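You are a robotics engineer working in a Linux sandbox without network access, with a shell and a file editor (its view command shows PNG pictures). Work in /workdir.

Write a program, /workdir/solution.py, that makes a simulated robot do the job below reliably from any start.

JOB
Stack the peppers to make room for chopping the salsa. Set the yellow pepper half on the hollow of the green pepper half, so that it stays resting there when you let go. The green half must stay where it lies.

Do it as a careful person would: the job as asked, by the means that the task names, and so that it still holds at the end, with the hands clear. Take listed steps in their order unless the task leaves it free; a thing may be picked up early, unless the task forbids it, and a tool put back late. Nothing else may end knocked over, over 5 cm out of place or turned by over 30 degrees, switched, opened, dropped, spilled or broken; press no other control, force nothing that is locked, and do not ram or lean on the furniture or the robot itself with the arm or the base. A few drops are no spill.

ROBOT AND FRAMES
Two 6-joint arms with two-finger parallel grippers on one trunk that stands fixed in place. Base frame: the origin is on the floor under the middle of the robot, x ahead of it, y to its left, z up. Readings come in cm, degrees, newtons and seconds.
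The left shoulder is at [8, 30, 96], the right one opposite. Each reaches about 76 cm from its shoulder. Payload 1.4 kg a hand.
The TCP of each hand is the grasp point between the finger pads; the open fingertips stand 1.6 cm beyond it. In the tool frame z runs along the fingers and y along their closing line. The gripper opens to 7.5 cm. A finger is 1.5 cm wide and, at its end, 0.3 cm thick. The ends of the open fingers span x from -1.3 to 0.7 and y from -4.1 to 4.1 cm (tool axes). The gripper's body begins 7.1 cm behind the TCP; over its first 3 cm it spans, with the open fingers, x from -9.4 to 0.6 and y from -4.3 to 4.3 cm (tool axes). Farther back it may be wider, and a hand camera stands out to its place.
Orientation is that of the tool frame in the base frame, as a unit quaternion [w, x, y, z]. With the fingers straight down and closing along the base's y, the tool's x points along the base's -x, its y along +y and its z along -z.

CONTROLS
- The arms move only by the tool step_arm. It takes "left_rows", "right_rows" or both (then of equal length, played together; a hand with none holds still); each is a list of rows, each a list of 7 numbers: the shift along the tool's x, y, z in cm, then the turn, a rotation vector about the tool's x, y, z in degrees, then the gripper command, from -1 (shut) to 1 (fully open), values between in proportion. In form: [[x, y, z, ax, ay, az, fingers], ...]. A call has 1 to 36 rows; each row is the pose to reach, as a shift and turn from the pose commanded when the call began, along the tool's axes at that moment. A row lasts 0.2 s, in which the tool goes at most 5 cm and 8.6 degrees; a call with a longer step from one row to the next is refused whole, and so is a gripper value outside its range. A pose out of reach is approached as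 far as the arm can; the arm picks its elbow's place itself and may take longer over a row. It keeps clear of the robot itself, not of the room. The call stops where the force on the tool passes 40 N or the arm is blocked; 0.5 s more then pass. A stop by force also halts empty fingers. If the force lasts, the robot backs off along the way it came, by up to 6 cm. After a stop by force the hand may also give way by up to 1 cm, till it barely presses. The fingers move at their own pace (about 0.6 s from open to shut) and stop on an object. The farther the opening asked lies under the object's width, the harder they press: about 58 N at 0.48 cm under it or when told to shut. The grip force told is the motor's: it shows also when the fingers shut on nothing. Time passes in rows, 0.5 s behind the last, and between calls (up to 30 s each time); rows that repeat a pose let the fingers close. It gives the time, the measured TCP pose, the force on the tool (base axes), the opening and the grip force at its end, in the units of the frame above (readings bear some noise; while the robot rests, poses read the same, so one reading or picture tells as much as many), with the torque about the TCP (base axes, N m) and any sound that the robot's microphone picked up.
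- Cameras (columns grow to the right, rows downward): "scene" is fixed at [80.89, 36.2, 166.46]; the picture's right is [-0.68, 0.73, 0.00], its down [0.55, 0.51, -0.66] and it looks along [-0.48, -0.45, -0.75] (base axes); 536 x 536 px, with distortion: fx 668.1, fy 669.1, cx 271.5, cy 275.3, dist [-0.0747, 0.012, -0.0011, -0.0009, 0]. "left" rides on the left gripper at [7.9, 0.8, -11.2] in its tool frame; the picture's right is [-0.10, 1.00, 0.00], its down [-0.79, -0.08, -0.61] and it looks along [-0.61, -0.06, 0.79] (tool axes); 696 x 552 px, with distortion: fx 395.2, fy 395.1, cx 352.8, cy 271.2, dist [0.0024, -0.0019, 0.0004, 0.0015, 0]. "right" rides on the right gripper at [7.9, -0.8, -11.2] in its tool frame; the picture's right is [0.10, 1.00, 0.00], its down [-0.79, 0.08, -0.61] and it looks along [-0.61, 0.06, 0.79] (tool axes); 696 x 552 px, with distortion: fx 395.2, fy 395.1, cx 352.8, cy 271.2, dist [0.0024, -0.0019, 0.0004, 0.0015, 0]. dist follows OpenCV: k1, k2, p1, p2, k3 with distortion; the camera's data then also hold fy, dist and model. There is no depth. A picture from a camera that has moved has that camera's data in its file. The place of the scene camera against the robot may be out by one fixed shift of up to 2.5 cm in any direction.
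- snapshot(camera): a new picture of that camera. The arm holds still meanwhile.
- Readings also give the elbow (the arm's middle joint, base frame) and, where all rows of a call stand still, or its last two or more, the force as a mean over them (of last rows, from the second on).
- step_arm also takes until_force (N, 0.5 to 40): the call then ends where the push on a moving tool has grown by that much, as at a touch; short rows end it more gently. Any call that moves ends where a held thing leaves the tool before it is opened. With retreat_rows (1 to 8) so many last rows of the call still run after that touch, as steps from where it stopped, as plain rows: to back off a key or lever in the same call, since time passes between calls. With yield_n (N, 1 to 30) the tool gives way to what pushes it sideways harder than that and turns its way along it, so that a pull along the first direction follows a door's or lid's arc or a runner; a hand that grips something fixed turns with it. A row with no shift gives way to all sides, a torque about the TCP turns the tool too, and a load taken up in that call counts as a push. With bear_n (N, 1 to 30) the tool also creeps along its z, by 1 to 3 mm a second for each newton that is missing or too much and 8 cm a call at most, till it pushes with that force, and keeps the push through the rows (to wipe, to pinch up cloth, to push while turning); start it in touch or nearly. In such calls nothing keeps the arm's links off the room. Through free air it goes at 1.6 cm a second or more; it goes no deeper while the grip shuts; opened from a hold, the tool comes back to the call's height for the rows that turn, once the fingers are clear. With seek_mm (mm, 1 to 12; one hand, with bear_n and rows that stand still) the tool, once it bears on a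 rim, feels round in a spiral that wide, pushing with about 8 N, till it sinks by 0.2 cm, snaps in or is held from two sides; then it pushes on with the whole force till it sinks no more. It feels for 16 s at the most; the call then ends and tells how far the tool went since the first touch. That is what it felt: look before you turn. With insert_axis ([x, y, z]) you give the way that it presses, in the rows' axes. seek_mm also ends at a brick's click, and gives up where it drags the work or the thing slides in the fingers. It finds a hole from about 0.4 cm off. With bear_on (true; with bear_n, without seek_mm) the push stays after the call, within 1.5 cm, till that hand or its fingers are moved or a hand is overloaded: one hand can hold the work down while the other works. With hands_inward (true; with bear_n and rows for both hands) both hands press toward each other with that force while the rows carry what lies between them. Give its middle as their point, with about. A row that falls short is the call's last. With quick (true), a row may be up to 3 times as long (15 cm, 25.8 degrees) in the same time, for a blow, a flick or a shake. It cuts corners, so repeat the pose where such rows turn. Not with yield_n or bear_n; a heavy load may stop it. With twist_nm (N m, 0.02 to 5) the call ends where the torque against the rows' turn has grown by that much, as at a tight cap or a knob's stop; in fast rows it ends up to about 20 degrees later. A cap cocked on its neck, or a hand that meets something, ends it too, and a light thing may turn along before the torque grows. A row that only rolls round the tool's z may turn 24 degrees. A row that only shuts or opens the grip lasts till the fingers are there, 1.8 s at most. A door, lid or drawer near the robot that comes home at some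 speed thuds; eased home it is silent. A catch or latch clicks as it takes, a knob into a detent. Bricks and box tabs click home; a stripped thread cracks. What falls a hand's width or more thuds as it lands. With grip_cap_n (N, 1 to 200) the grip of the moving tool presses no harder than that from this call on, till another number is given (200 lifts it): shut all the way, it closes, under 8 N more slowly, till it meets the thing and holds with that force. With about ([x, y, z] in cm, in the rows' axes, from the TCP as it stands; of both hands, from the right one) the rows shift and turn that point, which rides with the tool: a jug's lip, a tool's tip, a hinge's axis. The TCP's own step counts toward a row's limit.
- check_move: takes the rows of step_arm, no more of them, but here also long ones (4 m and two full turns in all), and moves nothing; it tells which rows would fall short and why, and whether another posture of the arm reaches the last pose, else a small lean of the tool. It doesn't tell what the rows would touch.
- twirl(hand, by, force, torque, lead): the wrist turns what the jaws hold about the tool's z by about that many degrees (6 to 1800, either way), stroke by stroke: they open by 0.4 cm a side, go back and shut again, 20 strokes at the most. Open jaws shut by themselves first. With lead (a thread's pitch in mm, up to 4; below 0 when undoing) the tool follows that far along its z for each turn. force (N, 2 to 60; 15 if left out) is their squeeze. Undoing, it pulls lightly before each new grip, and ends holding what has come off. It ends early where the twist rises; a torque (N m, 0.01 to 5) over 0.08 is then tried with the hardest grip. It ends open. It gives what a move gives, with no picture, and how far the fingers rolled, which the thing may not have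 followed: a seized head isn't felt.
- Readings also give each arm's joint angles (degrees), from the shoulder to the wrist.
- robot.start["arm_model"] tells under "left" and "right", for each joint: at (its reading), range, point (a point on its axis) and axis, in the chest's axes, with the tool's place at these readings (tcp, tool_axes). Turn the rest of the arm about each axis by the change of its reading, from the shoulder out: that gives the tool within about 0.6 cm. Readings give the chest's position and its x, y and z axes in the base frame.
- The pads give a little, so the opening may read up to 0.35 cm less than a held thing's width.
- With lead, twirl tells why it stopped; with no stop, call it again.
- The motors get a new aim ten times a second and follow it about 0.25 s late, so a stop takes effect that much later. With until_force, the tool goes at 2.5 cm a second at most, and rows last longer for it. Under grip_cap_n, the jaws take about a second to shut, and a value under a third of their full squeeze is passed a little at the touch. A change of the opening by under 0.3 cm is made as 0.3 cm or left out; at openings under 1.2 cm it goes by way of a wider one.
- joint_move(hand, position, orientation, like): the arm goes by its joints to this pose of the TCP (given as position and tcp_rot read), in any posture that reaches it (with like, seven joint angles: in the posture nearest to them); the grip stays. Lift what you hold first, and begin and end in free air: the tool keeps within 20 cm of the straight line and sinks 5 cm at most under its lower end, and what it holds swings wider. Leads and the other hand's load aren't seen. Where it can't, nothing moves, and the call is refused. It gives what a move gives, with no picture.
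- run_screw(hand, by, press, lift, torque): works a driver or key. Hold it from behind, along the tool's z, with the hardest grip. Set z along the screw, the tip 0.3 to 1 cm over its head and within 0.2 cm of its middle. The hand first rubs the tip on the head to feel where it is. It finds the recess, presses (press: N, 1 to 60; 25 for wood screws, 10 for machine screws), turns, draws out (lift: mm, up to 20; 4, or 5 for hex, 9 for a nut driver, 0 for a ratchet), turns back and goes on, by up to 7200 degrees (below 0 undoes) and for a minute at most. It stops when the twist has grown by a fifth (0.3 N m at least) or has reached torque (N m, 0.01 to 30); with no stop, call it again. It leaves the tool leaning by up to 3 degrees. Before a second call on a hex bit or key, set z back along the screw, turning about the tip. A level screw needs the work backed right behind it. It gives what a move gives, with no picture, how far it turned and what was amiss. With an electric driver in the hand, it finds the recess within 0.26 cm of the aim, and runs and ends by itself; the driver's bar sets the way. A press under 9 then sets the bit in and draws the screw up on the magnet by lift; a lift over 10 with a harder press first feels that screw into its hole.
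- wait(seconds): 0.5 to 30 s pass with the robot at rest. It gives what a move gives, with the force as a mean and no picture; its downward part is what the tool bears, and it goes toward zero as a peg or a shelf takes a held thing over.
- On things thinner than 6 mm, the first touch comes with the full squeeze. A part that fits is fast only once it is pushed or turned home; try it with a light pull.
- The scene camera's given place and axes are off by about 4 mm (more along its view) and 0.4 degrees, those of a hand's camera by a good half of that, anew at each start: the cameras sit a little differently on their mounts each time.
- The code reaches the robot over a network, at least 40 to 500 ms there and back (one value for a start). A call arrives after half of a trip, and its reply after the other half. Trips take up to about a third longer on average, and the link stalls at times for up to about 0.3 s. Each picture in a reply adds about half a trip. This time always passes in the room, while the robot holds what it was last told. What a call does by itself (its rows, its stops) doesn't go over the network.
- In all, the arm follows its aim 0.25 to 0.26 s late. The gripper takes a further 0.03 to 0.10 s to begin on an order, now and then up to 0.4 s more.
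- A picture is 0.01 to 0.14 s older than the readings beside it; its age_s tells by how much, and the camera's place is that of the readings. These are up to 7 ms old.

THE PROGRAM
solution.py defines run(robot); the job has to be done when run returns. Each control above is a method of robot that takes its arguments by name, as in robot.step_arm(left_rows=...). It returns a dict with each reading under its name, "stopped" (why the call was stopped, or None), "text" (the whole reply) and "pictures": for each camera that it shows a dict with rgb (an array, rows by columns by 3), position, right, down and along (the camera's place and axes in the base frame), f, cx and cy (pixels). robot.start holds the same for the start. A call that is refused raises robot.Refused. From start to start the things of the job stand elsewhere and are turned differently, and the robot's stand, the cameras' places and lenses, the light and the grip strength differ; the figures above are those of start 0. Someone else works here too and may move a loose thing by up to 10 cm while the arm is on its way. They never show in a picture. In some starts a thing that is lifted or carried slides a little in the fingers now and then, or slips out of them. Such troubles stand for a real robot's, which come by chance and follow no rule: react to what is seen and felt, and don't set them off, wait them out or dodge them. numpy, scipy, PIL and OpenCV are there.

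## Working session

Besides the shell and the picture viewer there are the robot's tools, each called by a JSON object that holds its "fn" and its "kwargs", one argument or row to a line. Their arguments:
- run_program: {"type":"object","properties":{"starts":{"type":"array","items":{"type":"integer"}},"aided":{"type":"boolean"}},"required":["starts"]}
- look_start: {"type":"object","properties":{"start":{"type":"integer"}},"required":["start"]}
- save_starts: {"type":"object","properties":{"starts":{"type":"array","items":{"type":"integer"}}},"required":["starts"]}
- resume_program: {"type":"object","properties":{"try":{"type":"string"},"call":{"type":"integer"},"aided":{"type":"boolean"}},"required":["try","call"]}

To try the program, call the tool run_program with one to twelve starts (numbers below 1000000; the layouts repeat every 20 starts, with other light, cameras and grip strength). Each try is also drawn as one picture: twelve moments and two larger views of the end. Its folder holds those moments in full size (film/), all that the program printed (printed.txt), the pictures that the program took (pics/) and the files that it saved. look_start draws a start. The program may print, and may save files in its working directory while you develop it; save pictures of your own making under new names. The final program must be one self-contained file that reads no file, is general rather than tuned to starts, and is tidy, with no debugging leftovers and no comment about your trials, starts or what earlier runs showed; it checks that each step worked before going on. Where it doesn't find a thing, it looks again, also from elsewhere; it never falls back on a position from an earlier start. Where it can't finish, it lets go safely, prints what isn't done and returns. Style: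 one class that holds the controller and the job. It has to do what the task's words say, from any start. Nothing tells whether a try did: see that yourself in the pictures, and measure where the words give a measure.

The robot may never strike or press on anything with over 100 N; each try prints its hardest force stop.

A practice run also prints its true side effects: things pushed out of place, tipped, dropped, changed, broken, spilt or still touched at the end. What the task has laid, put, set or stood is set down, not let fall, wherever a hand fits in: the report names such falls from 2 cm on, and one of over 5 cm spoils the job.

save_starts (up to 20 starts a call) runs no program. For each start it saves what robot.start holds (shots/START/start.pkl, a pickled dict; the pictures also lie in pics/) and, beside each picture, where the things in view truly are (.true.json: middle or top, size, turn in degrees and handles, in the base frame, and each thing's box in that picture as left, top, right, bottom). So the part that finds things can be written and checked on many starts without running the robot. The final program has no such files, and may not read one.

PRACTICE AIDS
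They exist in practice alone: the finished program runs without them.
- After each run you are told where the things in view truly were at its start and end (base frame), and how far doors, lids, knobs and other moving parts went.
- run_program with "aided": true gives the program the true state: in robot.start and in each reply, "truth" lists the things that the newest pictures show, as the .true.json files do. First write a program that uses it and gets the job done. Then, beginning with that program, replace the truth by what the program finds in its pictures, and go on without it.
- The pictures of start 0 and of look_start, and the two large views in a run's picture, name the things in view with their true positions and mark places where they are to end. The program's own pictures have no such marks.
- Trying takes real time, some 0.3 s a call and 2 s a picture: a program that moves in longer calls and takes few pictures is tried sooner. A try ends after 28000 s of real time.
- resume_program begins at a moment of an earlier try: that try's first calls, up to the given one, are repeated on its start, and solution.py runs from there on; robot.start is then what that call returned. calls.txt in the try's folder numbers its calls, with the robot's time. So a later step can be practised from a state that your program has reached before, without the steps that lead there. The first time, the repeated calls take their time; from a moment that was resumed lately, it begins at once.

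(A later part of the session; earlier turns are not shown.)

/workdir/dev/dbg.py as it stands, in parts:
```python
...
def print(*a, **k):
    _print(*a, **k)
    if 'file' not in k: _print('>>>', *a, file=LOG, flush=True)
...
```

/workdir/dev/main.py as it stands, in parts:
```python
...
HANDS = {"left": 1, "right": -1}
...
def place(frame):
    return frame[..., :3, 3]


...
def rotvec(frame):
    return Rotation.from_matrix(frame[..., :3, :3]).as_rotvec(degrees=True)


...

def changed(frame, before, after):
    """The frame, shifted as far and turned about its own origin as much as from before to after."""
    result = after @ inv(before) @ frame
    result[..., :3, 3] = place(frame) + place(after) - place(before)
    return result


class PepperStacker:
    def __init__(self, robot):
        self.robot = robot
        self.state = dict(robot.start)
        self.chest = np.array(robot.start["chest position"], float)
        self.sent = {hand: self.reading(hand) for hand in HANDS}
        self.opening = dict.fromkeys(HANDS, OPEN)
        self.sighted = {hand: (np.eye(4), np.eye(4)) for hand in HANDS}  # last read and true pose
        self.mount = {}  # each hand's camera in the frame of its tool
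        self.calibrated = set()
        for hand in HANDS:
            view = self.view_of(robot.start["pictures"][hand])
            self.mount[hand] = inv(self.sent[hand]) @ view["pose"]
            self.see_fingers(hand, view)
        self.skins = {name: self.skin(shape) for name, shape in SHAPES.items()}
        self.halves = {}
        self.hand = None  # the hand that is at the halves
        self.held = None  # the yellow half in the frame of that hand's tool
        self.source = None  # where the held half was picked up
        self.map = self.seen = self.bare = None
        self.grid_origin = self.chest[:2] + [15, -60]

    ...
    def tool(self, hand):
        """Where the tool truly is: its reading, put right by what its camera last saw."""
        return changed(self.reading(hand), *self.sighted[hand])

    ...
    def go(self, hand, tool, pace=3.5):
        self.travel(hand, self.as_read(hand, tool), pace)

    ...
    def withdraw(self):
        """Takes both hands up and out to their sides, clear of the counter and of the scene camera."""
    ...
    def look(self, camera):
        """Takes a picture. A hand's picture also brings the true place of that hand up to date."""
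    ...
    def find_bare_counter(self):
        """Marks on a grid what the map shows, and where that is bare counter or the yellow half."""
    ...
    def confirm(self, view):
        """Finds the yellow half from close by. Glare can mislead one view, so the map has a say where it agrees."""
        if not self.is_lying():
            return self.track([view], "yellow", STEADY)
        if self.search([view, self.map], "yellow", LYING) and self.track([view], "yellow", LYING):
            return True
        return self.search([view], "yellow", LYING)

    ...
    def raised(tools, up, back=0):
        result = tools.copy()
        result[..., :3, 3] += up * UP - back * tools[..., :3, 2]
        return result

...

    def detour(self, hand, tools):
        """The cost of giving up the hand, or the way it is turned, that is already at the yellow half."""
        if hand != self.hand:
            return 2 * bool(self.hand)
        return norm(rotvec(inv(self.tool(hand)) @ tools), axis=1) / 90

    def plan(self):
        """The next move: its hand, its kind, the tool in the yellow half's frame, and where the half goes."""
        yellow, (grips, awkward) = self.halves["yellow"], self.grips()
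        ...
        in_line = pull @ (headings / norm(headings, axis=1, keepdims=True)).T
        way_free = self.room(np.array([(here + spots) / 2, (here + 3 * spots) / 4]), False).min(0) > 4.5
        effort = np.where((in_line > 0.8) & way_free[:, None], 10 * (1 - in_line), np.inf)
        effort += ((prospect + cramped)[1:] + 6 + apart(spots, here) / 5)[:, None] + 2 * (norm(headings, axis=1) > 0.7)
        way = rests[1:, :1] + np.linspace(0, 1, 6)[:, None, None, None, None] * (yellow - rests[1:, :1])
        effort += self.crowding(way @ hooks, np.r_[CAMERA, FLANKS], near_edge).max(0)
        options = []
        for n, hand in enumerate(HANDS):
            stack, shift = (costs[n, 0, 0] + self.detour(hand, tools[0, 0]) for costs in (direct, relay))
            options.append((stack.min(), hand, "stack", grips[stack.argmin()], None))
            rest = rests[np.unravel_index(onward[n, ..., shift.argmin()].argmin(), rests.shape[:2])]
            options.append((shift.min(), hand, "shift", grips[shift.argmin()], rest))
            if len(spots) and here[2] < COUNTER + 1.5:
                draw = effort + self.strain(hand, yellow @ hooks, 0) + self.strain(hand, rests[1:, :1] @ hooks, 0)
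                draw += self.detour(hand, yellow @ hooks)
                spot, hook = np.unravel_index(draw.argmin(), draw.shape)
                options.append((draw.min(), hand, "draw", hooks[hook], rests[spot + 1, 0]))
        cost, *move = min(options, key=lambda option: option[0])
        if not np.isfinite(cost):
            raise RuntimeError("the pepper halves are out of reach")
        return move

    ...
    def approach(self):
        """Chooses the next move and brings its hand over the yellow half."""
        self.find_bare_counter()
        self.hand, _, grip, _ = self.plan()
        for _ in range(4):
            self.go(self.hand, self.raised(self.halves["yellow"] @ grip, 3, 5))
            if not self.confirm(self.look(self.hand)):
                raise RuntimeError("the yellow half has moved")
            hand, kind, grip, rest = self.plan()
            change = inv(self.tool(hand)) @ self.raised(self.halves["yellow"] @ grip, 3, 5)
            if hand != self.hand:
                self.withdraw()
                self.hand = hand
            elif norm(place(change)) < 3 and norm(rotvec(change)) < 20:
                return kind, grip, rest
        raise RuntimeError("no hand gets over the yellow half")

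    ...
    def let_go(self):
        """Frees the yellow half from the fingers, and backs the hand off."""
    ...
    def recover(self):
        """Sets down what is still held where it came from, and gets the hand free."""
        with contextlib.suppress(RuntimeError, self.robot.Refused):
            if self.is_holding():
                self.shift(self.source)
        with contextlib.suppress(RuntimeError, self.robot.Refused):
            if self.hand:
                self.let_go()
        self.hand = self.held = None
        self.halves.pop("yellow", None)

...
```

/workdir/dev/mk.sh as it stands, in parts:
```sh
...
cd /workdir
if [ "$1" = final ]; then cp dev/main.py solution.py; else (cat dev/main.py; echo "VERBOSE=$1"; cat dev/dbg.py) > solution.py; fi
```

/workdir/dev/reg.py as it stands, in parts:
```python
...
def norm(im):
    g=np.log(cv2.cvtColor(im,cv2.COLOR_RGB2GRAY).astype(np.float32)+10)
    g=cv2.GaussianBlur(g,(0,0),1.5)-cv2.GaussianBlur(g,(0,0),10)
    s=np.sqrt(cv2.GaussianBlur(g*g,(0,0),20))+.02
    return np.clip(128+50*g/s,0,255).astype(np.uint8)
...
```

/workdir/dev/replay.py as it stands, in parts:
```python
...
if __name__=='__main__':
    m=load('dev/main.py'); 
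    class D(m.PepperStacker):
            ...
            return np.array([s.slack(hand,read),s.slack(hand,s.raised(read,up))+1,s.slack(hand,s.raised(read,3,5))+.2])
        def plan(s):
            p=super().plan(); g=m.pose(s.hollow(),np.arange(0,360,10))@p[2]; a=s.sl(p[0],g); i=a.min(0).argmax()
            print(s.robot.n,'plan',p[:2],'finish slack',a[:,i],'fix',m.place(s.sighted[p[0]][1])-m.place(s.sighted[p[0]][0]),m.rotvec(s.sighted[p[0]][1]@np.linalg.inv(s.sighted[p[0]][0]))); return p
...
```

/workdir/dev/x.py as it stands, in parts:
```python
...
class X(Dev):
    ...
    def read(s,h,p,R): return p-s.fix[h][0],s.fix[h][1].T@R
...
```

View /workdir/dev/s.png

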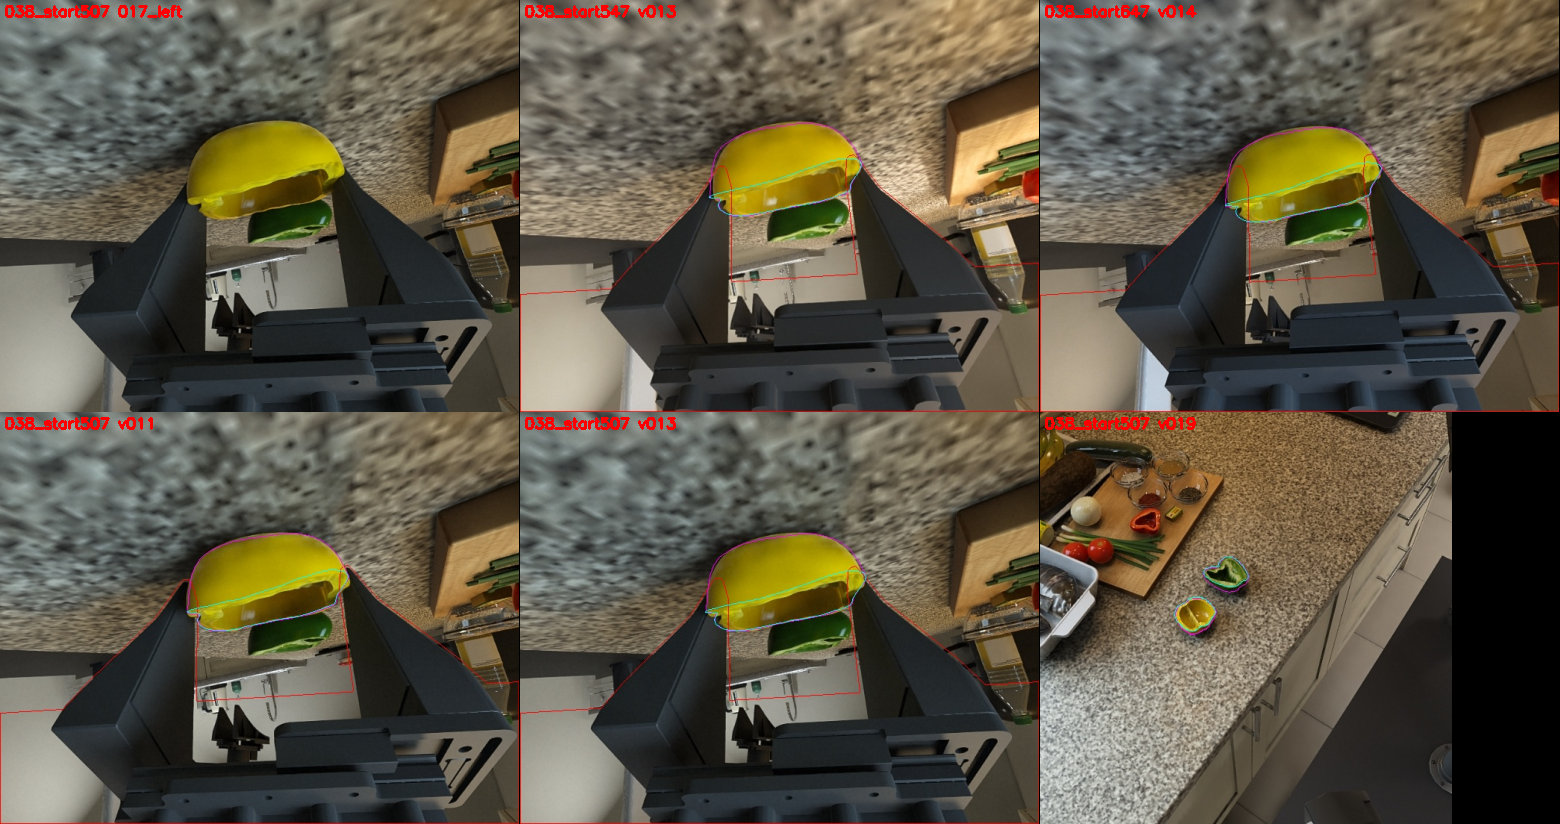

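{"fn": "run_program", "kwargs": {
  "starts": [1701,1702,1703,1704,1705,1706,1708,1709,1710,1711,1713,1715]
}}

```text
start 1701: the program ran to its end; ended at 55 s after 28 calls; force stops 0; side effects: none; picture: runs/040_start1701/film.png
truly, at the start (base frame, cm): yellow pepper half middle [53.6, 23.0, 91.5], turned 10.0 degrees; green pepper half middle [45.3, -3.7, 91.8], turned -73.0 degrees; kitchen scale tare button middle [45.8, -73.1, 91.9], slid to -0.0 (shut 0.0, open 0.2); kitchen scale middle [54.0, -67.0, 90.9], turned -86.0 degrees
truly, at the end (base frame, cm): yellow pepper half middle [45.5, -3.4, 94.6], turned 21.0 degrees; green pepper half middle [45.4, -3.8, 91.8], turned -73.0 degrees; kitchen scale tare button middle [45.8, -73.1, 91.9], slid to -0.0 (shut 0.0, open 0.2); teaspoon middle [46.0, 75.0, 90.7], turned -82.0 degrees; kitchen scale middle [54.0, -67.0, 90.9], turned -86.0 degrees; pastry brush middle [54.0, 77.0, 90.6], turned -75.0 degrees; top pan unit pan drawer middle [54.6, -65.4, 77.0], slid to 0.0 (shut 0.0, open 47.5)
truly, parts that move: kitchen scale tare button slides from 0 (shut) to 2 (open) mm: -0 at the start, -0 to -0 on the way, -0 at the end; top pan unit pan drawer slides from 0 (shut) to 475 (open) mm: 0 at the start, 0 to 0 on the way, 0 at the end
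The yellow half rests on the hollow of the green half.

start 1702: the program ran to its end; ended at 61 s after 32 calls; force stops 0; side effects: none; picture: runs/040_start1702/film.png
truly, at the start (base frame, cm): yellow pepper half middle [59.3, 23.6, 91.5], turned -118.0 degrees; green pepper half middle [57.1, 0.5, 91.8], turned 46.0 degrees; left middle cupboard door middle [39.9, 32.2, 50.5], turned to 0.0 degrees (shut 0.0, open 108.0); right middle cupboard door middle [39.9, -12.6, 50.5], turned to 0.0 degrees (shut 0.0, open 108.0)
truly, at the end (base frame, cm): yellow pepper half middle [57.1, 0.5, 94.6], turned -120.0 degrees; green pepper half middle [57.1, 0.5, 91.8], turned 45.0 degrees; kitchen scale tare button middle [50.8, -78.1, 91.9], slid to -0.0 (shut 0.0, open 0.2); kitchen scale middle [59.0, -72.0, 90.9], turned -86.0 degrees
truly, parts that move: left middle cupboard door turns from 0 (shut) to 108 (open) degrees: 0 at the start, 0 to 0 on the way, 0 at the end; right middle cupboard door turns from 0 (shut) to 108 (open) degrees: 0 at the start, 0 to 0 on the way, 0 at the end; kitchen scale tare button slides from 0 (shut) to 2 (open) mm: -0 at the start, -0 to -0 on the way, -0 at the end
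The yellow half rests on the hollow of the green half.

start 1703: the program ran to its end; ended at 100 s after 60 calls; force stops 0; side effects: none; picture: runs/040_start1703/film.png
truly, at the start (base frame, cm): yellow pepper half middle [67.0, 7.4, 91.5], turned -58.0 degrees; green pepper half middle [54.4, -10.9, 91.8], turned -76.0 degrees; right middle cupboard door middle [49.9, -27.6, 50.5], turned to 0.0 degrees (shut 0.0, open 108.0); left middle cupboard door middle [49.9, 17.2, 50.5], turned to 0.0 degrees (shut 0.0, open 108.0); stock cube middle [82.9, -24.4, 92.3], turned -90.0 degrees; pepper bowl middle [83.7, -30.8, 93.7], turned -90.0 degrees
truly, at the end (base frame, cm): yellow pepper half middle [54.5, -10.8, 94.6], turned -68.0 degrees; green pepper half middle [54.4, -10.9, 91.8], turned -76.0 degrees
truly, parts that move: right middle cupboard door turns from 0 (shut) to 108 (open) degrees: 0 at the start, 0 to 0 on the way, 0 at the end; left middle cupboard door turns from 0 (shut) to 108 (open) degrees: 0 at the start, 0 to 0 on the way, 0 at the end
The yellow half rests on the hollow of the green half.

start 1704: the program ran to its end; ended at 57 s after 31 calls; force stops 0; side effects: none; picture: runs/040_start1704/film.png
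truly, at the start (base frame, cm): yellow pepper half middle [53.6, 27.6, 91.5], turned 70.0 degrees; green pepper half middle [51.4, 4.4, 91.8], turned -120.0 degrees; kitchen scale tare button middle [45.8, -73.1, 91.9], slid to -0.0 (shut 0.0, open 0.2); kitchen scale middle [54.0, -67.0, 90.9], turned -86.0 degrees; top pan unit pan drawer middle [54.6, -65.4, 77.0], slid to 0.0 (shut 0.0, open 47.5)
truly, at the end (base frame, cm): yellow pepper half middle [51.8, 4.2, 94.7], turned 70.0 degrees; green pepper half middle [51.5, 4.3, 91.8], turned -119.0 degrees; teaspoon middle [46.0, 75.0, 90.7], turned -82.0 degrees; kitchen scale middle [54.0, -67.0, 90.9], turned -86.0 degrees; pastry brush middle [54.0, 77.0, 90.6], turned -75.0 degrees; top pan unit pan drawer middle [54.6, -65.4, 77.0], slid to 0.0 (shut 0.0, open 47.5)
truly, parts that move: kitchen scale tare button slides from 0 (shut) to 2 (open) mm: -0 at the start, -0 to -0 on the way, -0 at the end; top pan unit pan drawer slides from 0 (shut) to 475 (open) mm: 0 at the start, 0 to 0 on the way, 0 at the end
The yellow half rests on the hollow of the green half.

start 1705: the program ran to its end; ended at 65 s after 32 calls; force stops 0; side effects: none; picture: runs/040_start1705/film.png
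truly, at the start (base frame, cm): yellow pepper half middle [49.9, 24.7, 91.5], turned -53.0 degrees; green pepper half middle [42.4, -13.4, 91.8], turned -24.0 degrees; kitchen scale middle [54.0, -72.0, 90.9], turned -86.0 degrees; teaspoon middle [46.0, 70.0, 90.7], turned -82.0 degrees
truly, at the end (base frame, cm): yellow pepper half middle [42.7, -13.1, 94.7], turned -123.0 degrees; green pepper half middle [42.4, -13.4, 91.8], turned -24.0 degrees; teaspoon middle [46.0, 70.0, 90.7], turned -82.0 degrees; kitchen scale tare button middle [45.8, -78.1, 91.9], slid to -0.0 (shut 0.0, open 0.2); pastry brush middle [54.0, 72.0, 90.6], turned -75.0 degrees; kitchen scale middle [54.0, -72.0, 90.9], turned -86.0 degrees
truly, parts that move: kitchen scale tare button slides from 0 (shut) to 2 (open) mm: -0 at the start, -0 to -0 on the way, -0 at the end
The yellow half rests on the hollow of the green half.

start 1706: the program ran to its end; ended at 309 s after 138 calls; force stops 0; side effects: none; picture: runs/040_start1706/film.png
truly, at the start (base frame, cm): yellow pepper half middle [42.1, 14.8, 91.5], turned -91.0 degrees; green pepper half middle [50.8, -10.8, 91.8], turned -83.0 degrees; kitchen scale middle [54.0, -72.0, 90.9], turned -86.0 degrees; teaspoon middle [46.0, 70.0, 90.7], turned -82.0 degrees
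truly, at the end (base frame, cm): yellow pepper half middle [42.1, 14.8, 91.5], turned -91.0 degrees; green pepper half middle [50.8, -10.8, 91.8], turned -83.0 degrees; teaspoon middle [46.0, 70.0, 90.7], turned -82.0 degrees; kitchen scale tare button middle [45.8, -78.1, 91.9], slid to -0.0 (shut 0.0, open 0.2); pastry brush middle [54.0, 72.0, 90.6], turned -75.0 degrees; kitchen scale middle [54.0, -72.0, 90.9], turned -86.0 degrees
truly, parts that move: kitchen scale tare button slides from 0 (shut) to 2 (open) mm: -0 at the start, -0 to -0 on the way, -0 at the end
A step failed: no hand gets over the yellow half.
A step failed: no hand gets over the yellow half.
A step failed: no hand gets over the yellow half.
A step failed: no hand gets over the yellow half.
A step failed: no hand gets over the yellow half.
A step failed: no hand gets over the yellow half.
A step failed: no hand gets over the yellow half.
A step failed: no hand gets over the yellow half.
A step failed: no hand gets over the yellow half.
Not done: the yellow half is not seen to rest on the green half.

start 1708: the program ran to its end; ended at 61 s after 29 calls; force stops 0; side effects: none; picture: runs/040_start1708/film.png
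truly, at the start (base frame, cm): yellow pepper half middle [42.6, 5.7, 91.5], turned -174.0 degrees; green pepper half middle [44.0, -7.8, 91.8], turned 171.0 degrees; kitchen scale middle [54.0, -72.0, 90.9], turned -86.0 degrees
truly, at the end (base frame, cm): yellow pepper half middle [43.9, -7.9, 94.6], turned -143.0 degrees; green pepper half middle [44.0, -7.8, 91.8], turned 171.0 degrees; kitchen scale tare button middle [45.8, -78.1, 91.9], slid to -0.0 (shut 0.0, open 0.2); kitchen scale middle [54.0, -72.0, 90.9], turned -86.0 degrees
truly, parts that move: kitchen scale tare button slides from 0 (shut) to 2 (open) mm: -0 at the start, -0 to -0 on the way, -0 at the end
The yellow half rests on the hollow of the green half.

start 1709: the program ran to its end; ended at 56 s after 27 calls; force stops 0; side effects: none; picture: runs/040_start1709/film.png
truly, at the start (base frame, cm): yellow pepper half middle [52.5, 27.4, 91.5], turned -78.0 degrees; green pepper half middle [43.8, 1.3, 91.8], turned -97.0 degrees; kitchen scale tare button middle [45.8, -73.1, 91.9], slid to -0.0 (shut 0.0, open 0.2); kitchen scale middle [54.0, -67.0, 90.9], turned -86.0 degrees; top pan unit pan drawer middle [54.6, -65.4, 77.0], slid to 0.0 (shut 0.0, open 47.5)
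truly, at the end (base frame, cm): yellow pepper half middle [44.0, 1.3, 94.6], turned -118.0 degrees; green pepper half middle [43.8, 1.3, 91.8], turned -96.0 degrees; kitchen scale tare button middle [45.8, -73.1, 91.9], slid to -0.0 (shut 0.0, open 0.2); teaspoon middle [46.0, 75.0, 90.7], turned -82.0 degrees; kitchen scale middle [54.0, -67.0, 90.9], turned -86.0 degrees; pastry brush middle [54.0, 77.0, 90.6], turned -75.0 degrees; top pan unit pan drawer middle [54.6, -65.4, 77.0], slid to 0.0 (shut 0.0, open 47.5)
truly, parts that move: kitchen scale tare button slides from 0 (shut) to 2 (open) mm: -0 at the start, -0 to -0 on the way, -0 at the end; top pan unit pan drawer slides from 0 (shut) to 475 (open) mm: 0 at the start, 0 to 0 on the way, 0 at the end
The yellow half rests on the hollow of the green half.

start 1710: the program ran to its end; ended at 58 s after 31 calls; force stops 0; side effects: none; picture: runs/040_start1710/film.png
truly, at the start (base frame, cm): yellow pepper half middle [49.0, 8.3, 91.5], turned 105.0 degrees; green pepper half middle [47.8, -17.4, 91.8], turned -148.0 degrees; kitchen scale middle [54.0, -72.0, 90.9], turned -86.0 degrees; teaspoon middle [46.0, 70.0, 90.7], turned -82.0 degrees
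truly, at the end (base frame, cm): yellow pepper half middle [47.6, -17.5, 94.7], turned 106.0 degrees; green pepper half middle [47.8, -17.4, 91.8], turned -147.0 degrees; teaspoon middle [46.0, 70.0, 90.7], turned -82.0 degrees; kitchen scale tare button middle [45.8, -78.1, 91.9], slid to -0.0 (shut 0.0, open 0.2); pastry brush middle [54.0, 72.0, 90.6], turned -75.0 degrees; kitchen scale middle [54.0, -72.0, 90.9], turned -86.0 degrees
truly, parts that move: kitchen scale tare button slides from 0 (shut) to 2 (open) mm: -0 at the start, -0 to -0 on the way, -0 at the end
The yellow half rests on the hollow of the green half.

start 1711: the program ran to its end; ended at 53 s after 31 calls; force stops 0; side effects: none; picture: runs/040_start1711/film.png
truly, at the start (base frame, cm): yellow pepper half middle [38.6, 9.4, 91.5], turned 156.0 degrees; green pepper half middle [40.7, -2.1, 91.8], turned 58.0 degrees; kitchen scale middle [54.0, -72.0, 90.9], turned -86.0 degrees
truly, at the end (base frame, cm): yellow pepper half middle [40.4, -2.3, 94.6], turned 155.0 degrees; green pepper half middle [40.7, -2.1, 91.8], turned 58.0 degrees; teaspoon middle [46.0, 70.0, 90.7], turned -82.0 degrees; kitchen scale tare button middle [45.8, -78.1, 91.9], slid to -0.0 (shut 0.0, open 0.2); pastry brush middle [54.0, 72.0, 90.6], turned -75.0 degrees; kitchen scale middle [54.0, -72.0, 90.9], turned -86.0 degrees
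truly, parts that move: kitchen scale tare button slides from 0 (shut) to 2 (open) mm: -0 at the start, -0 to -0 on the way, -0 at the end
The yellow half rests on the hollow of the green half.

start 1713: the program ran to its end; ended at 62 s after 34 calls; force stops 0; side effects: none; picture: runs/040_start1713/film.png
truly, at the start (base frame, cm): yellow pepper half middle [52.8, 4.8, 91.5], turned -145.0 degrees; green pepper half middle [47.3, -10.7, 91.8], turned 147.0 degrees; left middle cupboard door middle [39.9, 27.2, 50.5], turned to 0.0 degrees (shut 0.0, open 108.0); right middle cupboard door middle [39.9, -17.6, 50.5], turned to 0.0 degrees (shut 0.0, open 108.0); pepper bowl middle [73.7, -20.8, 93.7], turned -90.0 degrees
truly, at the end (base frame, cm): yellow pepper half middle [47.3, -10.7, 94.6], turned -137.0 degrees; green pepper half middle [47.1, -10.7, 91.8], turned 147.0 degrees; kitchen scale tare button middle [50.8, -83.1, 91.9], slid to -0.0 (shut 0.0, open 0.2)
truly, parts that move: left middle cupboard door turns from 0 (shut) to 108 (open) degrees: 0 at the start, 0 to 0 on the way, 0 at the end; right middle cupboard door turns from 0 (shut) to 108 (open) degrees: 0 at the start, 0 to 0 on the way, 0 at the end; kitchen scale tare button slides from 0 (shut) to 2 (open) mm: -0 at the start, -0 to -0 on the way, -0 at the end
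The yellow half rests on the hollow of the green half.

start 1715: the program ran to its end; ended at 59 s after 28 calls; force stops 0; side effects: none; picture: runs/040_start1715/film.png
truly, at the start (base frame, cm): yellow pepper half middle [36.3, 13.4, 91.5], turned 177.0 degrees; green pepper half middle [40.2, -8.6, 91.8], turned -73.0 degrees; kitchen scale middle [54.0, -72.0, 90.9], turned -86.0 degrees; teaspoon middle [46.0, 70.0, 90.7], turned -82.0 degrees
truly, at the end (base frame, cm): yellow pepper half middle [40.1, -8.7, 94.7], turned 177.0 degrees; green pepper half middle [40.2, -8.6, 91.8], turned -73.0 degrees; teaspoon middle [46.0, 70.0, 90.7], turned -82.0 degrees; kitchen scale tare button middle [45.8, -78.1, 91.9], slid to -0.0 (shut 0.0, open 0.2); pastry brush middle [54.0, 72.0, 90.6], turned -75.0 degrees; kitchen scale middle [54.0, -72.0, 90.9], turned -86.0 degrees
truly, parts that move: kitchen scale tare button slides from 0 (shut) to 2 (open) mm: -0 at the start, -0 to -0 on the way, -0 at the end
The yellow half rests on the hollow of the green half.
```

```bash
cd /workdir; grep "PLAN\|look\|>>>" runs/040_start1706/log.txt | cut -c1-170 | head -34; python3 dev/replay.py runs/040_start1706 | head -12
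```

```text
[3|9.1] PLAN left stack ypr [  4.52 -45.     0.  ] slack 4.1 
[5|16.6]   look left 999 fix [-0.31 -0.11 -0.6 ] [-3.38  2.43  2.27] mount [  7.75   0.8  -11.21]
[5|16.6] PLAN left shift ypr [ -4.61 -20.     0.  ] slack 6.2 (array([38.93, 11.07, 90.  ]), -55)
[7|20.6]   look left 999 fix [-0.5  -0.28 -0.13] [-2.58  2.6   3.66] mount [  7.75   0.8  -11.21]
[7|20.6] PLAN left stack ypr [ -2.2 -45.    0. ] slack 3.6 
[9|24.5]   look left 999 fix [-0.36 -0.09 -0.71] [-3.45  2.79  1.91] mount [  7.75   0.8  -11.21]
[9|24.5] PLAN left shift ypr [ -1.88 -20.     0.  ] slack 6.2 (array([38.97,  5.11, 90.  ]), -72)
[11|28.7]   look left 999 fix [-0.49 -0.29 -0.14] [-2.49  2.54  3.6 ] mount [  7.75   0.8  -11.21]
[11|28.7] PLAN left stack ypr [ -3.22 -45.    -0.  ] slack 3.6 
>>> A step failed: no hand gets over the yellow half.
[15|35.4]   look left 999 fix [-0.42 -0.18  0.01] [-2.56  2.54  3.81] mount [  7.75   0.8  -11.21]
[18|42.6] PLAN left stack ypr [  4.79 -45.     0.  ] slack 3.8 
[20|49.4]   look left 999 fix [-0.31 -0.06 -0.7 ] [-3.47  2.49  1.93] mount [  7.75   0.8  -11.21]
[20|49.4] PLAN left shift ypr [ -4.15 -20.    -0.  ] slack 6.2 (array([38.96, 11.05, 90.  ]), -54)
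[22|53.7]   look left 999 fix [-0.5  -0.29 -0.16] [-2.62  2.52  3.6 ] mount [  7.75   0.8  -11.21]
[22|53.7] PLAN left stack ypr [ -1.65 -45.    -0.  ] slack 3.6 
[24|57.8]   look left 999 fix [-0.35 -0.08 -0.68] [-3.47  2.72  1.89] mount [  7.75   0.8  -11.21]
[24|57.8] PLAN left shift ypr [ -1.63 -20.     0.  ] slack 6.2 (array([38.97,  5.09, 90.  ]), -72)
[26|61.8]   look left 999 fix [-0.51 -0.28 -0.16] [-2.62  2.52  3.63] mount [  7.75   0.8  -11.21]
[26|61.8] PLAN left stack ypr [ -2.79 -45.    -0.  ] slack 3.6 
>>> A step failed: no hand gets over the yellow half.
[30|68.5]   look left 999 fix [-0.41 -0.19 -0.02] [-2.52  2.6   3.89] mount [  7.75   0.8  -11.21]
[33|75.4] PLAN left stack ypr [  4.09 -45.     0.  ] slack 3.7 
[35|82.0]   look left 999 fix [-0.3  -0.06 -0.71] [-3.43  2.38  1.99] mount [  7.75   0.8  -11.21]
[35|82.0] PLAN left shift ypr [ -2.76 -20.     0.  ] slack 6.2 (array([38.99,  5.09, 90.  ]), -73)
[37|86.0]   look left 999 fix [-0.49 -0.31 -0.13] [-2.58  2.57  3.62] mount [  7.75   0.8  -11.21]
[37|86.0] PLAN left stack ypr [ -2.57 -45.     0.  ] slack 3.6 
[39|90.3]   look left 999 fix [-0.35 -0.12 -0.72] [-3.48  2.76  1.88] mount [  7.75   0.8  -11.21]
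[39|90.3] PLAN left shift ypr [  0.39 -20.     0.  ] slack 6.2 (array([38.94,  5.08, 90.  ]), -70)
[41|94.6]   look left 999 fix [-0.44 -0.32 -0.11] [-2.63  2.4   3.56] mount [  7.75   0.8  -11.21]
[41|94.6] PLAN left stack ypr [ -1.58 -45.     0.  ] slack 3.6 
>>> A step failed: no hand gets over the yellow half.
[45|101.5]   look left 999 fix [-0.44 -0.17 -0.01] [-2.52  2.42  3.8 ] mount [  7.75   0.8  -11.21]
[48|108.5] PLAN left stack ypr [  4.68 -45.    -0.  ] slack 3.8 
runs/040_start1706
3 plan ['left', 'stack'] finish slack [1.22 1.59 1.46] fix [0. 0. 0.] [0. 0. 0.]
5 plan ['left', 'shift'] finish slack [-4.38 -4.01 -5.2 ] fix [-0.31 -0.11 -0.6 ] [-3.38  2.43  2.27]
7 plan ['left', 'stack'] finish slack [1.18 1.55 1.44] fix [-0.5  -0.28 -0.13] [-2.58  2.6   3.66]
9 plan ['left', 'shift'] finish slack [-4.38 -4.02 -5.2 ] fix [-0.36 -0.09 -0.71] [-3.45  2.79  1.91]
11 plan ['left', 'stack'] finish slack [1.19 1.55 1.44] fix [-0.49 -0.29 -0.14] [-2.49  2.54  3.6 ]
A step failed: no hand gets over the yellow half.
18 plan ['left', 'stack'] finish slack [1.2  1.57 1.46] fix [-0.42 -0.18  0.01] [-2.56  2.54  3.81]
20 plan ['left', 'shift'] finish slack [-4.42 -4.06 -5.26] fix [-0.31 -0.06 -0.7 ] [-3.47  2.49  1.93]
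22 plan ['left', 'stack'] finish slack [1.16 1.52 1.4 ] fix [-0.5  -0.29 -0.16] [-2.62  2.52  3.6 ]
24 plan ['left', 'shift'] finish slack [-4.39 -4.03 -5.22] fix [-0.35 -0.08 -0.68] [-3.47  2.72  1.89]
26 plan ['left', 'stack'] finish slack [1.15 1.52 1.4 ] fix [-0.51 -0.28 -0.16] [-2.62  2.52  3.63]
```

```bash
cd /workdir; cp dev/main.py dev/main_v040.py; python3 - <<'E'
p='dev/main.py'; s=open(p).read()
def rep(a,b):
    global s
    assert s.count(a)==1,(a,s.count(a)); s=s.replace(a,b)
rep('''def changed(frame, before, after):''','''def alike(a, b):
    change = inv(a) @ b
    return (norm(place(change), axis=-1) < 3) & (norm(rotvec(change), axis=-1) < 20)


def changed(frame, before, after):''')
rep('''        self.held = None  # the yellow half in the frame of that hand's tool
''','''        self.aim = None  # the pose in which that hand is to take the yellow half
        self.failed = {hand: [] for hand in HANDS}  # the aims that came to nothing
        self.held = None  # the yellow half in the frame of the tool that holds it
''')
rep('''    def detour(self, hand, tools):
        """The cost of giving up the hand, or the way it is turned, that is already at the yellow half."""
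        if hand != self.hand:
            return 2 * bool(self.hand)
        return norm(rotvec(inv(self.tool(hand)) @ tools), axis=1) / 90

    def plan(self):
''','''    def reluctance(self, hand, tools, resolve):
        """The cost of repeating what has failed, and of giving up the pose in which a hand already waits."""
        cost, now = 2 * sum(alike(aim, tools) for aim in self.failed[hand]), self.tool(hand)
        if hand != self.hand:
            return cost + 2 * resolve
        return cost + norm(rotvec(inv(now) @ tools), axis=1) / 90 + resolve * ~alike(now, self.raised(tools, 3, 5))

    def plan(self, resolve):
''')
rep("costs[n, 0, 0] + self.detour(hand, tools[0, 0]) for costs","costs[n, 0, 0] + self.reluctance(hand, tools[0, 0], resolve) for costs")
rep("draw += self.detour(hand, yellow @ hooks)","draw += self.reluctance(hand, yellow @ hooks, resolve)")
rep('''        """Chooses the next move and brings its hand over the yellow half."""
        self.find_bare_counter()
        self.hand, _, grip, _ = self.plan()
        for _ in range(4):
            self.go(self.hand, self.raised(self.halves["yellow"] @ grip, 3, 5))
            if not self.confirm(self.look(self.hand)):
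                raise RuntimeError("the yellow half has moved")
            hand, kind, grip, rest = self.plan()
            change = inv(self.tool(hand)) @ self.raised(self.halves["yellow"] @ grip, 3, 5)
            if hand != self.hand:
                self.withdraw()
                self.hand = hand
            elif norm(place(change)) < 3 and norm(rotvec(change)) < 20:
                return kind, grip, rest
''','''        """Chooses the next move and brings its hand over the yellow half, keeping to it more with each look."""
        self.find_bare_counter()
        self.hand, _, grip, _ = self.plan(0)
        for resolve in (1, 4, 16, 64):
            self.aim = self.halves["yellow"] @ grip
            self.go(self.hand, self.raised(self.aim, 3, 5))
            if not self.confirm(self.look(self.hand)):
                raise RuntimeError("the yellow half has moved")
            hand, kind, grip, rest = self.plan(resolve)
            if hand != self.hand:
                self.withdraw()
                self.hand = hand
            elif alike(self.tool(hand), self.raised(self.halves["yellow"] @ grip, 3, 5)):
                return kind, grip, rest
''')
rep('''            if self.hand:
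                self.let_go()
''','''            if self.hand:
                self.failed[self.hand].append(self.aim)
                self.let_go()
''')
open(p,'w').write(s)
p='dev/dbg.py'; s=open(p).read()
rep("def plan(s):\n        m = super().plan()","def plan(s, r):\n        m = super().plan(r)")
open(p,'w').write(s)
p='dev/replay.py'; s=open(p).read()
rep("def plan(s):\n            p=super().plan()","def plan(s,r):\n            p=super().plan(r)")
open(p,'w').write(s)
E
grep -n "plan(" dev/inject.py dev/t_starts.py dev/t_plan.py; awk 'length>120{print FILENAME": "FNR}' dev/main.py; sh dev/mk.sh 1; python3 dev/replay.py runs/040_start1706 | head -5
```

```text
dev/t_starts.py:31:        try: J.find_bare_counter(); m=J.plan(); kind=m[0][0]+m[1]
dev/t_plan.py:12:    J.find_bare_counter(); m=J.plan(); Y=J.halves['yellow']; T=Y@m[2]
runs/040_start1706
3 plan ['left', 'stack'] finish slack [1.22 1.59 1.46] fix [0. 0. 0.] [0. 0. 0.]
5 plan ['left', 'stack'] finish slack [0.96 1.31 1.14] fix [-0.31 -0.11 -0.6 ] [-3.38  2.43  2.27]
done 6
```

```bash
cd /workdir; sed -i 's/J.plan()/J.plan(0)/' dev/t_starts.py dev/t_plan.py; cat > dev/summ.py <<'E'
import re,glob,sys
for f in sorted(glob.glob(f'runs/{sys.argv[1]}_*/log.txt')):
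    L=open(f).read()
    plans=re.findall(r'PLAN (\w)\w+ (\w+) ypr \[\s*(\S+)\s+(\S+)\s+(\S+)\s*\] slack (\S+)',L)
    print(f.split('/')[1][4:],' '.join(f"{h}{k[:2]}({float(y):.0f},{-float(p):.0f}{',s' if abs(float(r))>2 else ''}|{s})" for h,k,y,p,r,s in plans),'| noreg',len(re.findall(r'look \w+ 0 ',L)),'| False',len(re.findall(r'(track|search) \w+ (False|none)',L)))
E
python3 dev/summ.py 039; python3 dev/summ.py 040 | cut -c1-200
```

```text
start166 lsh(1,20|5.4) lst(-2,45|3.5) lst(-1,45|3.8) | noreg 0 | False 0
start507 rdr(-52,-0,s|2.6) rdr(-57,-0,s|2.7) rst(68,25|2.7) rst(73,25|2.7) | noreg 0 | False 0
start567 rdr(-56,-0,s|2.5) rdr(-54,0,s|2.8) rst(63,25|2.8) rst(65,25|2.9) | noreg 0 | False 0
start574 lst(-62,45|5.4) lsh(-58,25|2.4) lsh(-56,25|2.6) rst(19,25|2.7) rst(26,20|2.9) | noreg 0 | False 0
start600 lsh(-87,35|3.2) lsh(-86,35|2.9) rst(32,30|2.5) rst(33,30|2.8) | noreg 0 | False 0
start607 rdr(-59,-0,s|3.2) rdr(-56,0,s|2.8) rst(60,25|2.9) rst(60,25|2.9) | noreg 0 | False 0
start614 lsh(-66,30|2.5) lsh(-58,25|2.5) rst(2,25|2.8) rst(3,25|3.3) | noreg 0 | False 0
start620 rdr(-32,-0,s|2.5) rdr(-33,-0,s|3.4) rst(94,30|3.1) rst(94,25|2.6) | noreg 0 | False 0
start623 ldr(86,0,s|1.9) ldr(83,-0,s|2.1) rst(26,45|1.3) rst(27,45|1.2) | noreg 0 | False 0
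start632 rdr(-22,0,s|1.7) rdr(-23,0,s|1.8) rdr(-25,0,s|2.0) rst(9,30|1.9) rst(5,30|1.5) | noreg 0 | False 0
start636 lsh(-16,25|2.8) lsh(-14,25|3.3) rst(6,30|2.5) rst(6,30|2.9) | noreg 0 | False 0
start659 lst(-27,45|6.2) lst(-30,40|5.6) | noreg 0 | False 0
start1701 lst(-78,40|2.8) lst(-86,30,s|3.0) | noreg 0 | False 0
start1702 lst(-27,45|4.3) lst(-29,45|4.4) | noreg 0 | False 0
start1703 ldr(86,0,s|1.7) ldr(82,0,s|2.3) rst(24,45|2.2) rst(22,45|2.1) | noreg 0 | False 0
start1704 lst(-27,30|4.5) lst(-23,35|5.5) lst(-22,35|5.5) | noreg 0 | False 0
start1705 lst(-38,40|6.2) lst(43,40|5.4) lst(36,40|5.8) | noreg 0 | False 0
start1706 lst(5,45|4.1) lsh(-5,20|6.2) lst(-2,45|3.6) lsh(-2,20|6.2) lst(-3,45|3.6) lst(5,45|3.8) lsh(-4,20|6.2) lst(-2,45|3.6) lsh(-2,20|6.2) lst(-3,45|3.6) lst(4,45|3.7) lsh(-3,20|6.2) lst(-3,45|3.6
start1708 lst(-81,30|5.4) lst(-84,35|5.5) | noreg 0 | False 0
start1709 lst(19,25|4.2) lst(11,25|4.1) | noreg 0 | False 0
start1710 rst(3,45|1.7) rst(24,35|1.6) rst(17,40|2.2) | noreg 0 | False 0
start1711 rst(66,25|2.2) rst(67,25|2.6) | noreg 0 | False 0
start1713 lst(-58,45|4.2) lst(-56,40|3.7) | noreg 0 | False 0
start1715 rst(88,30|2.4) rst(88,35|2.9) | noreg 0 | False 0
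```

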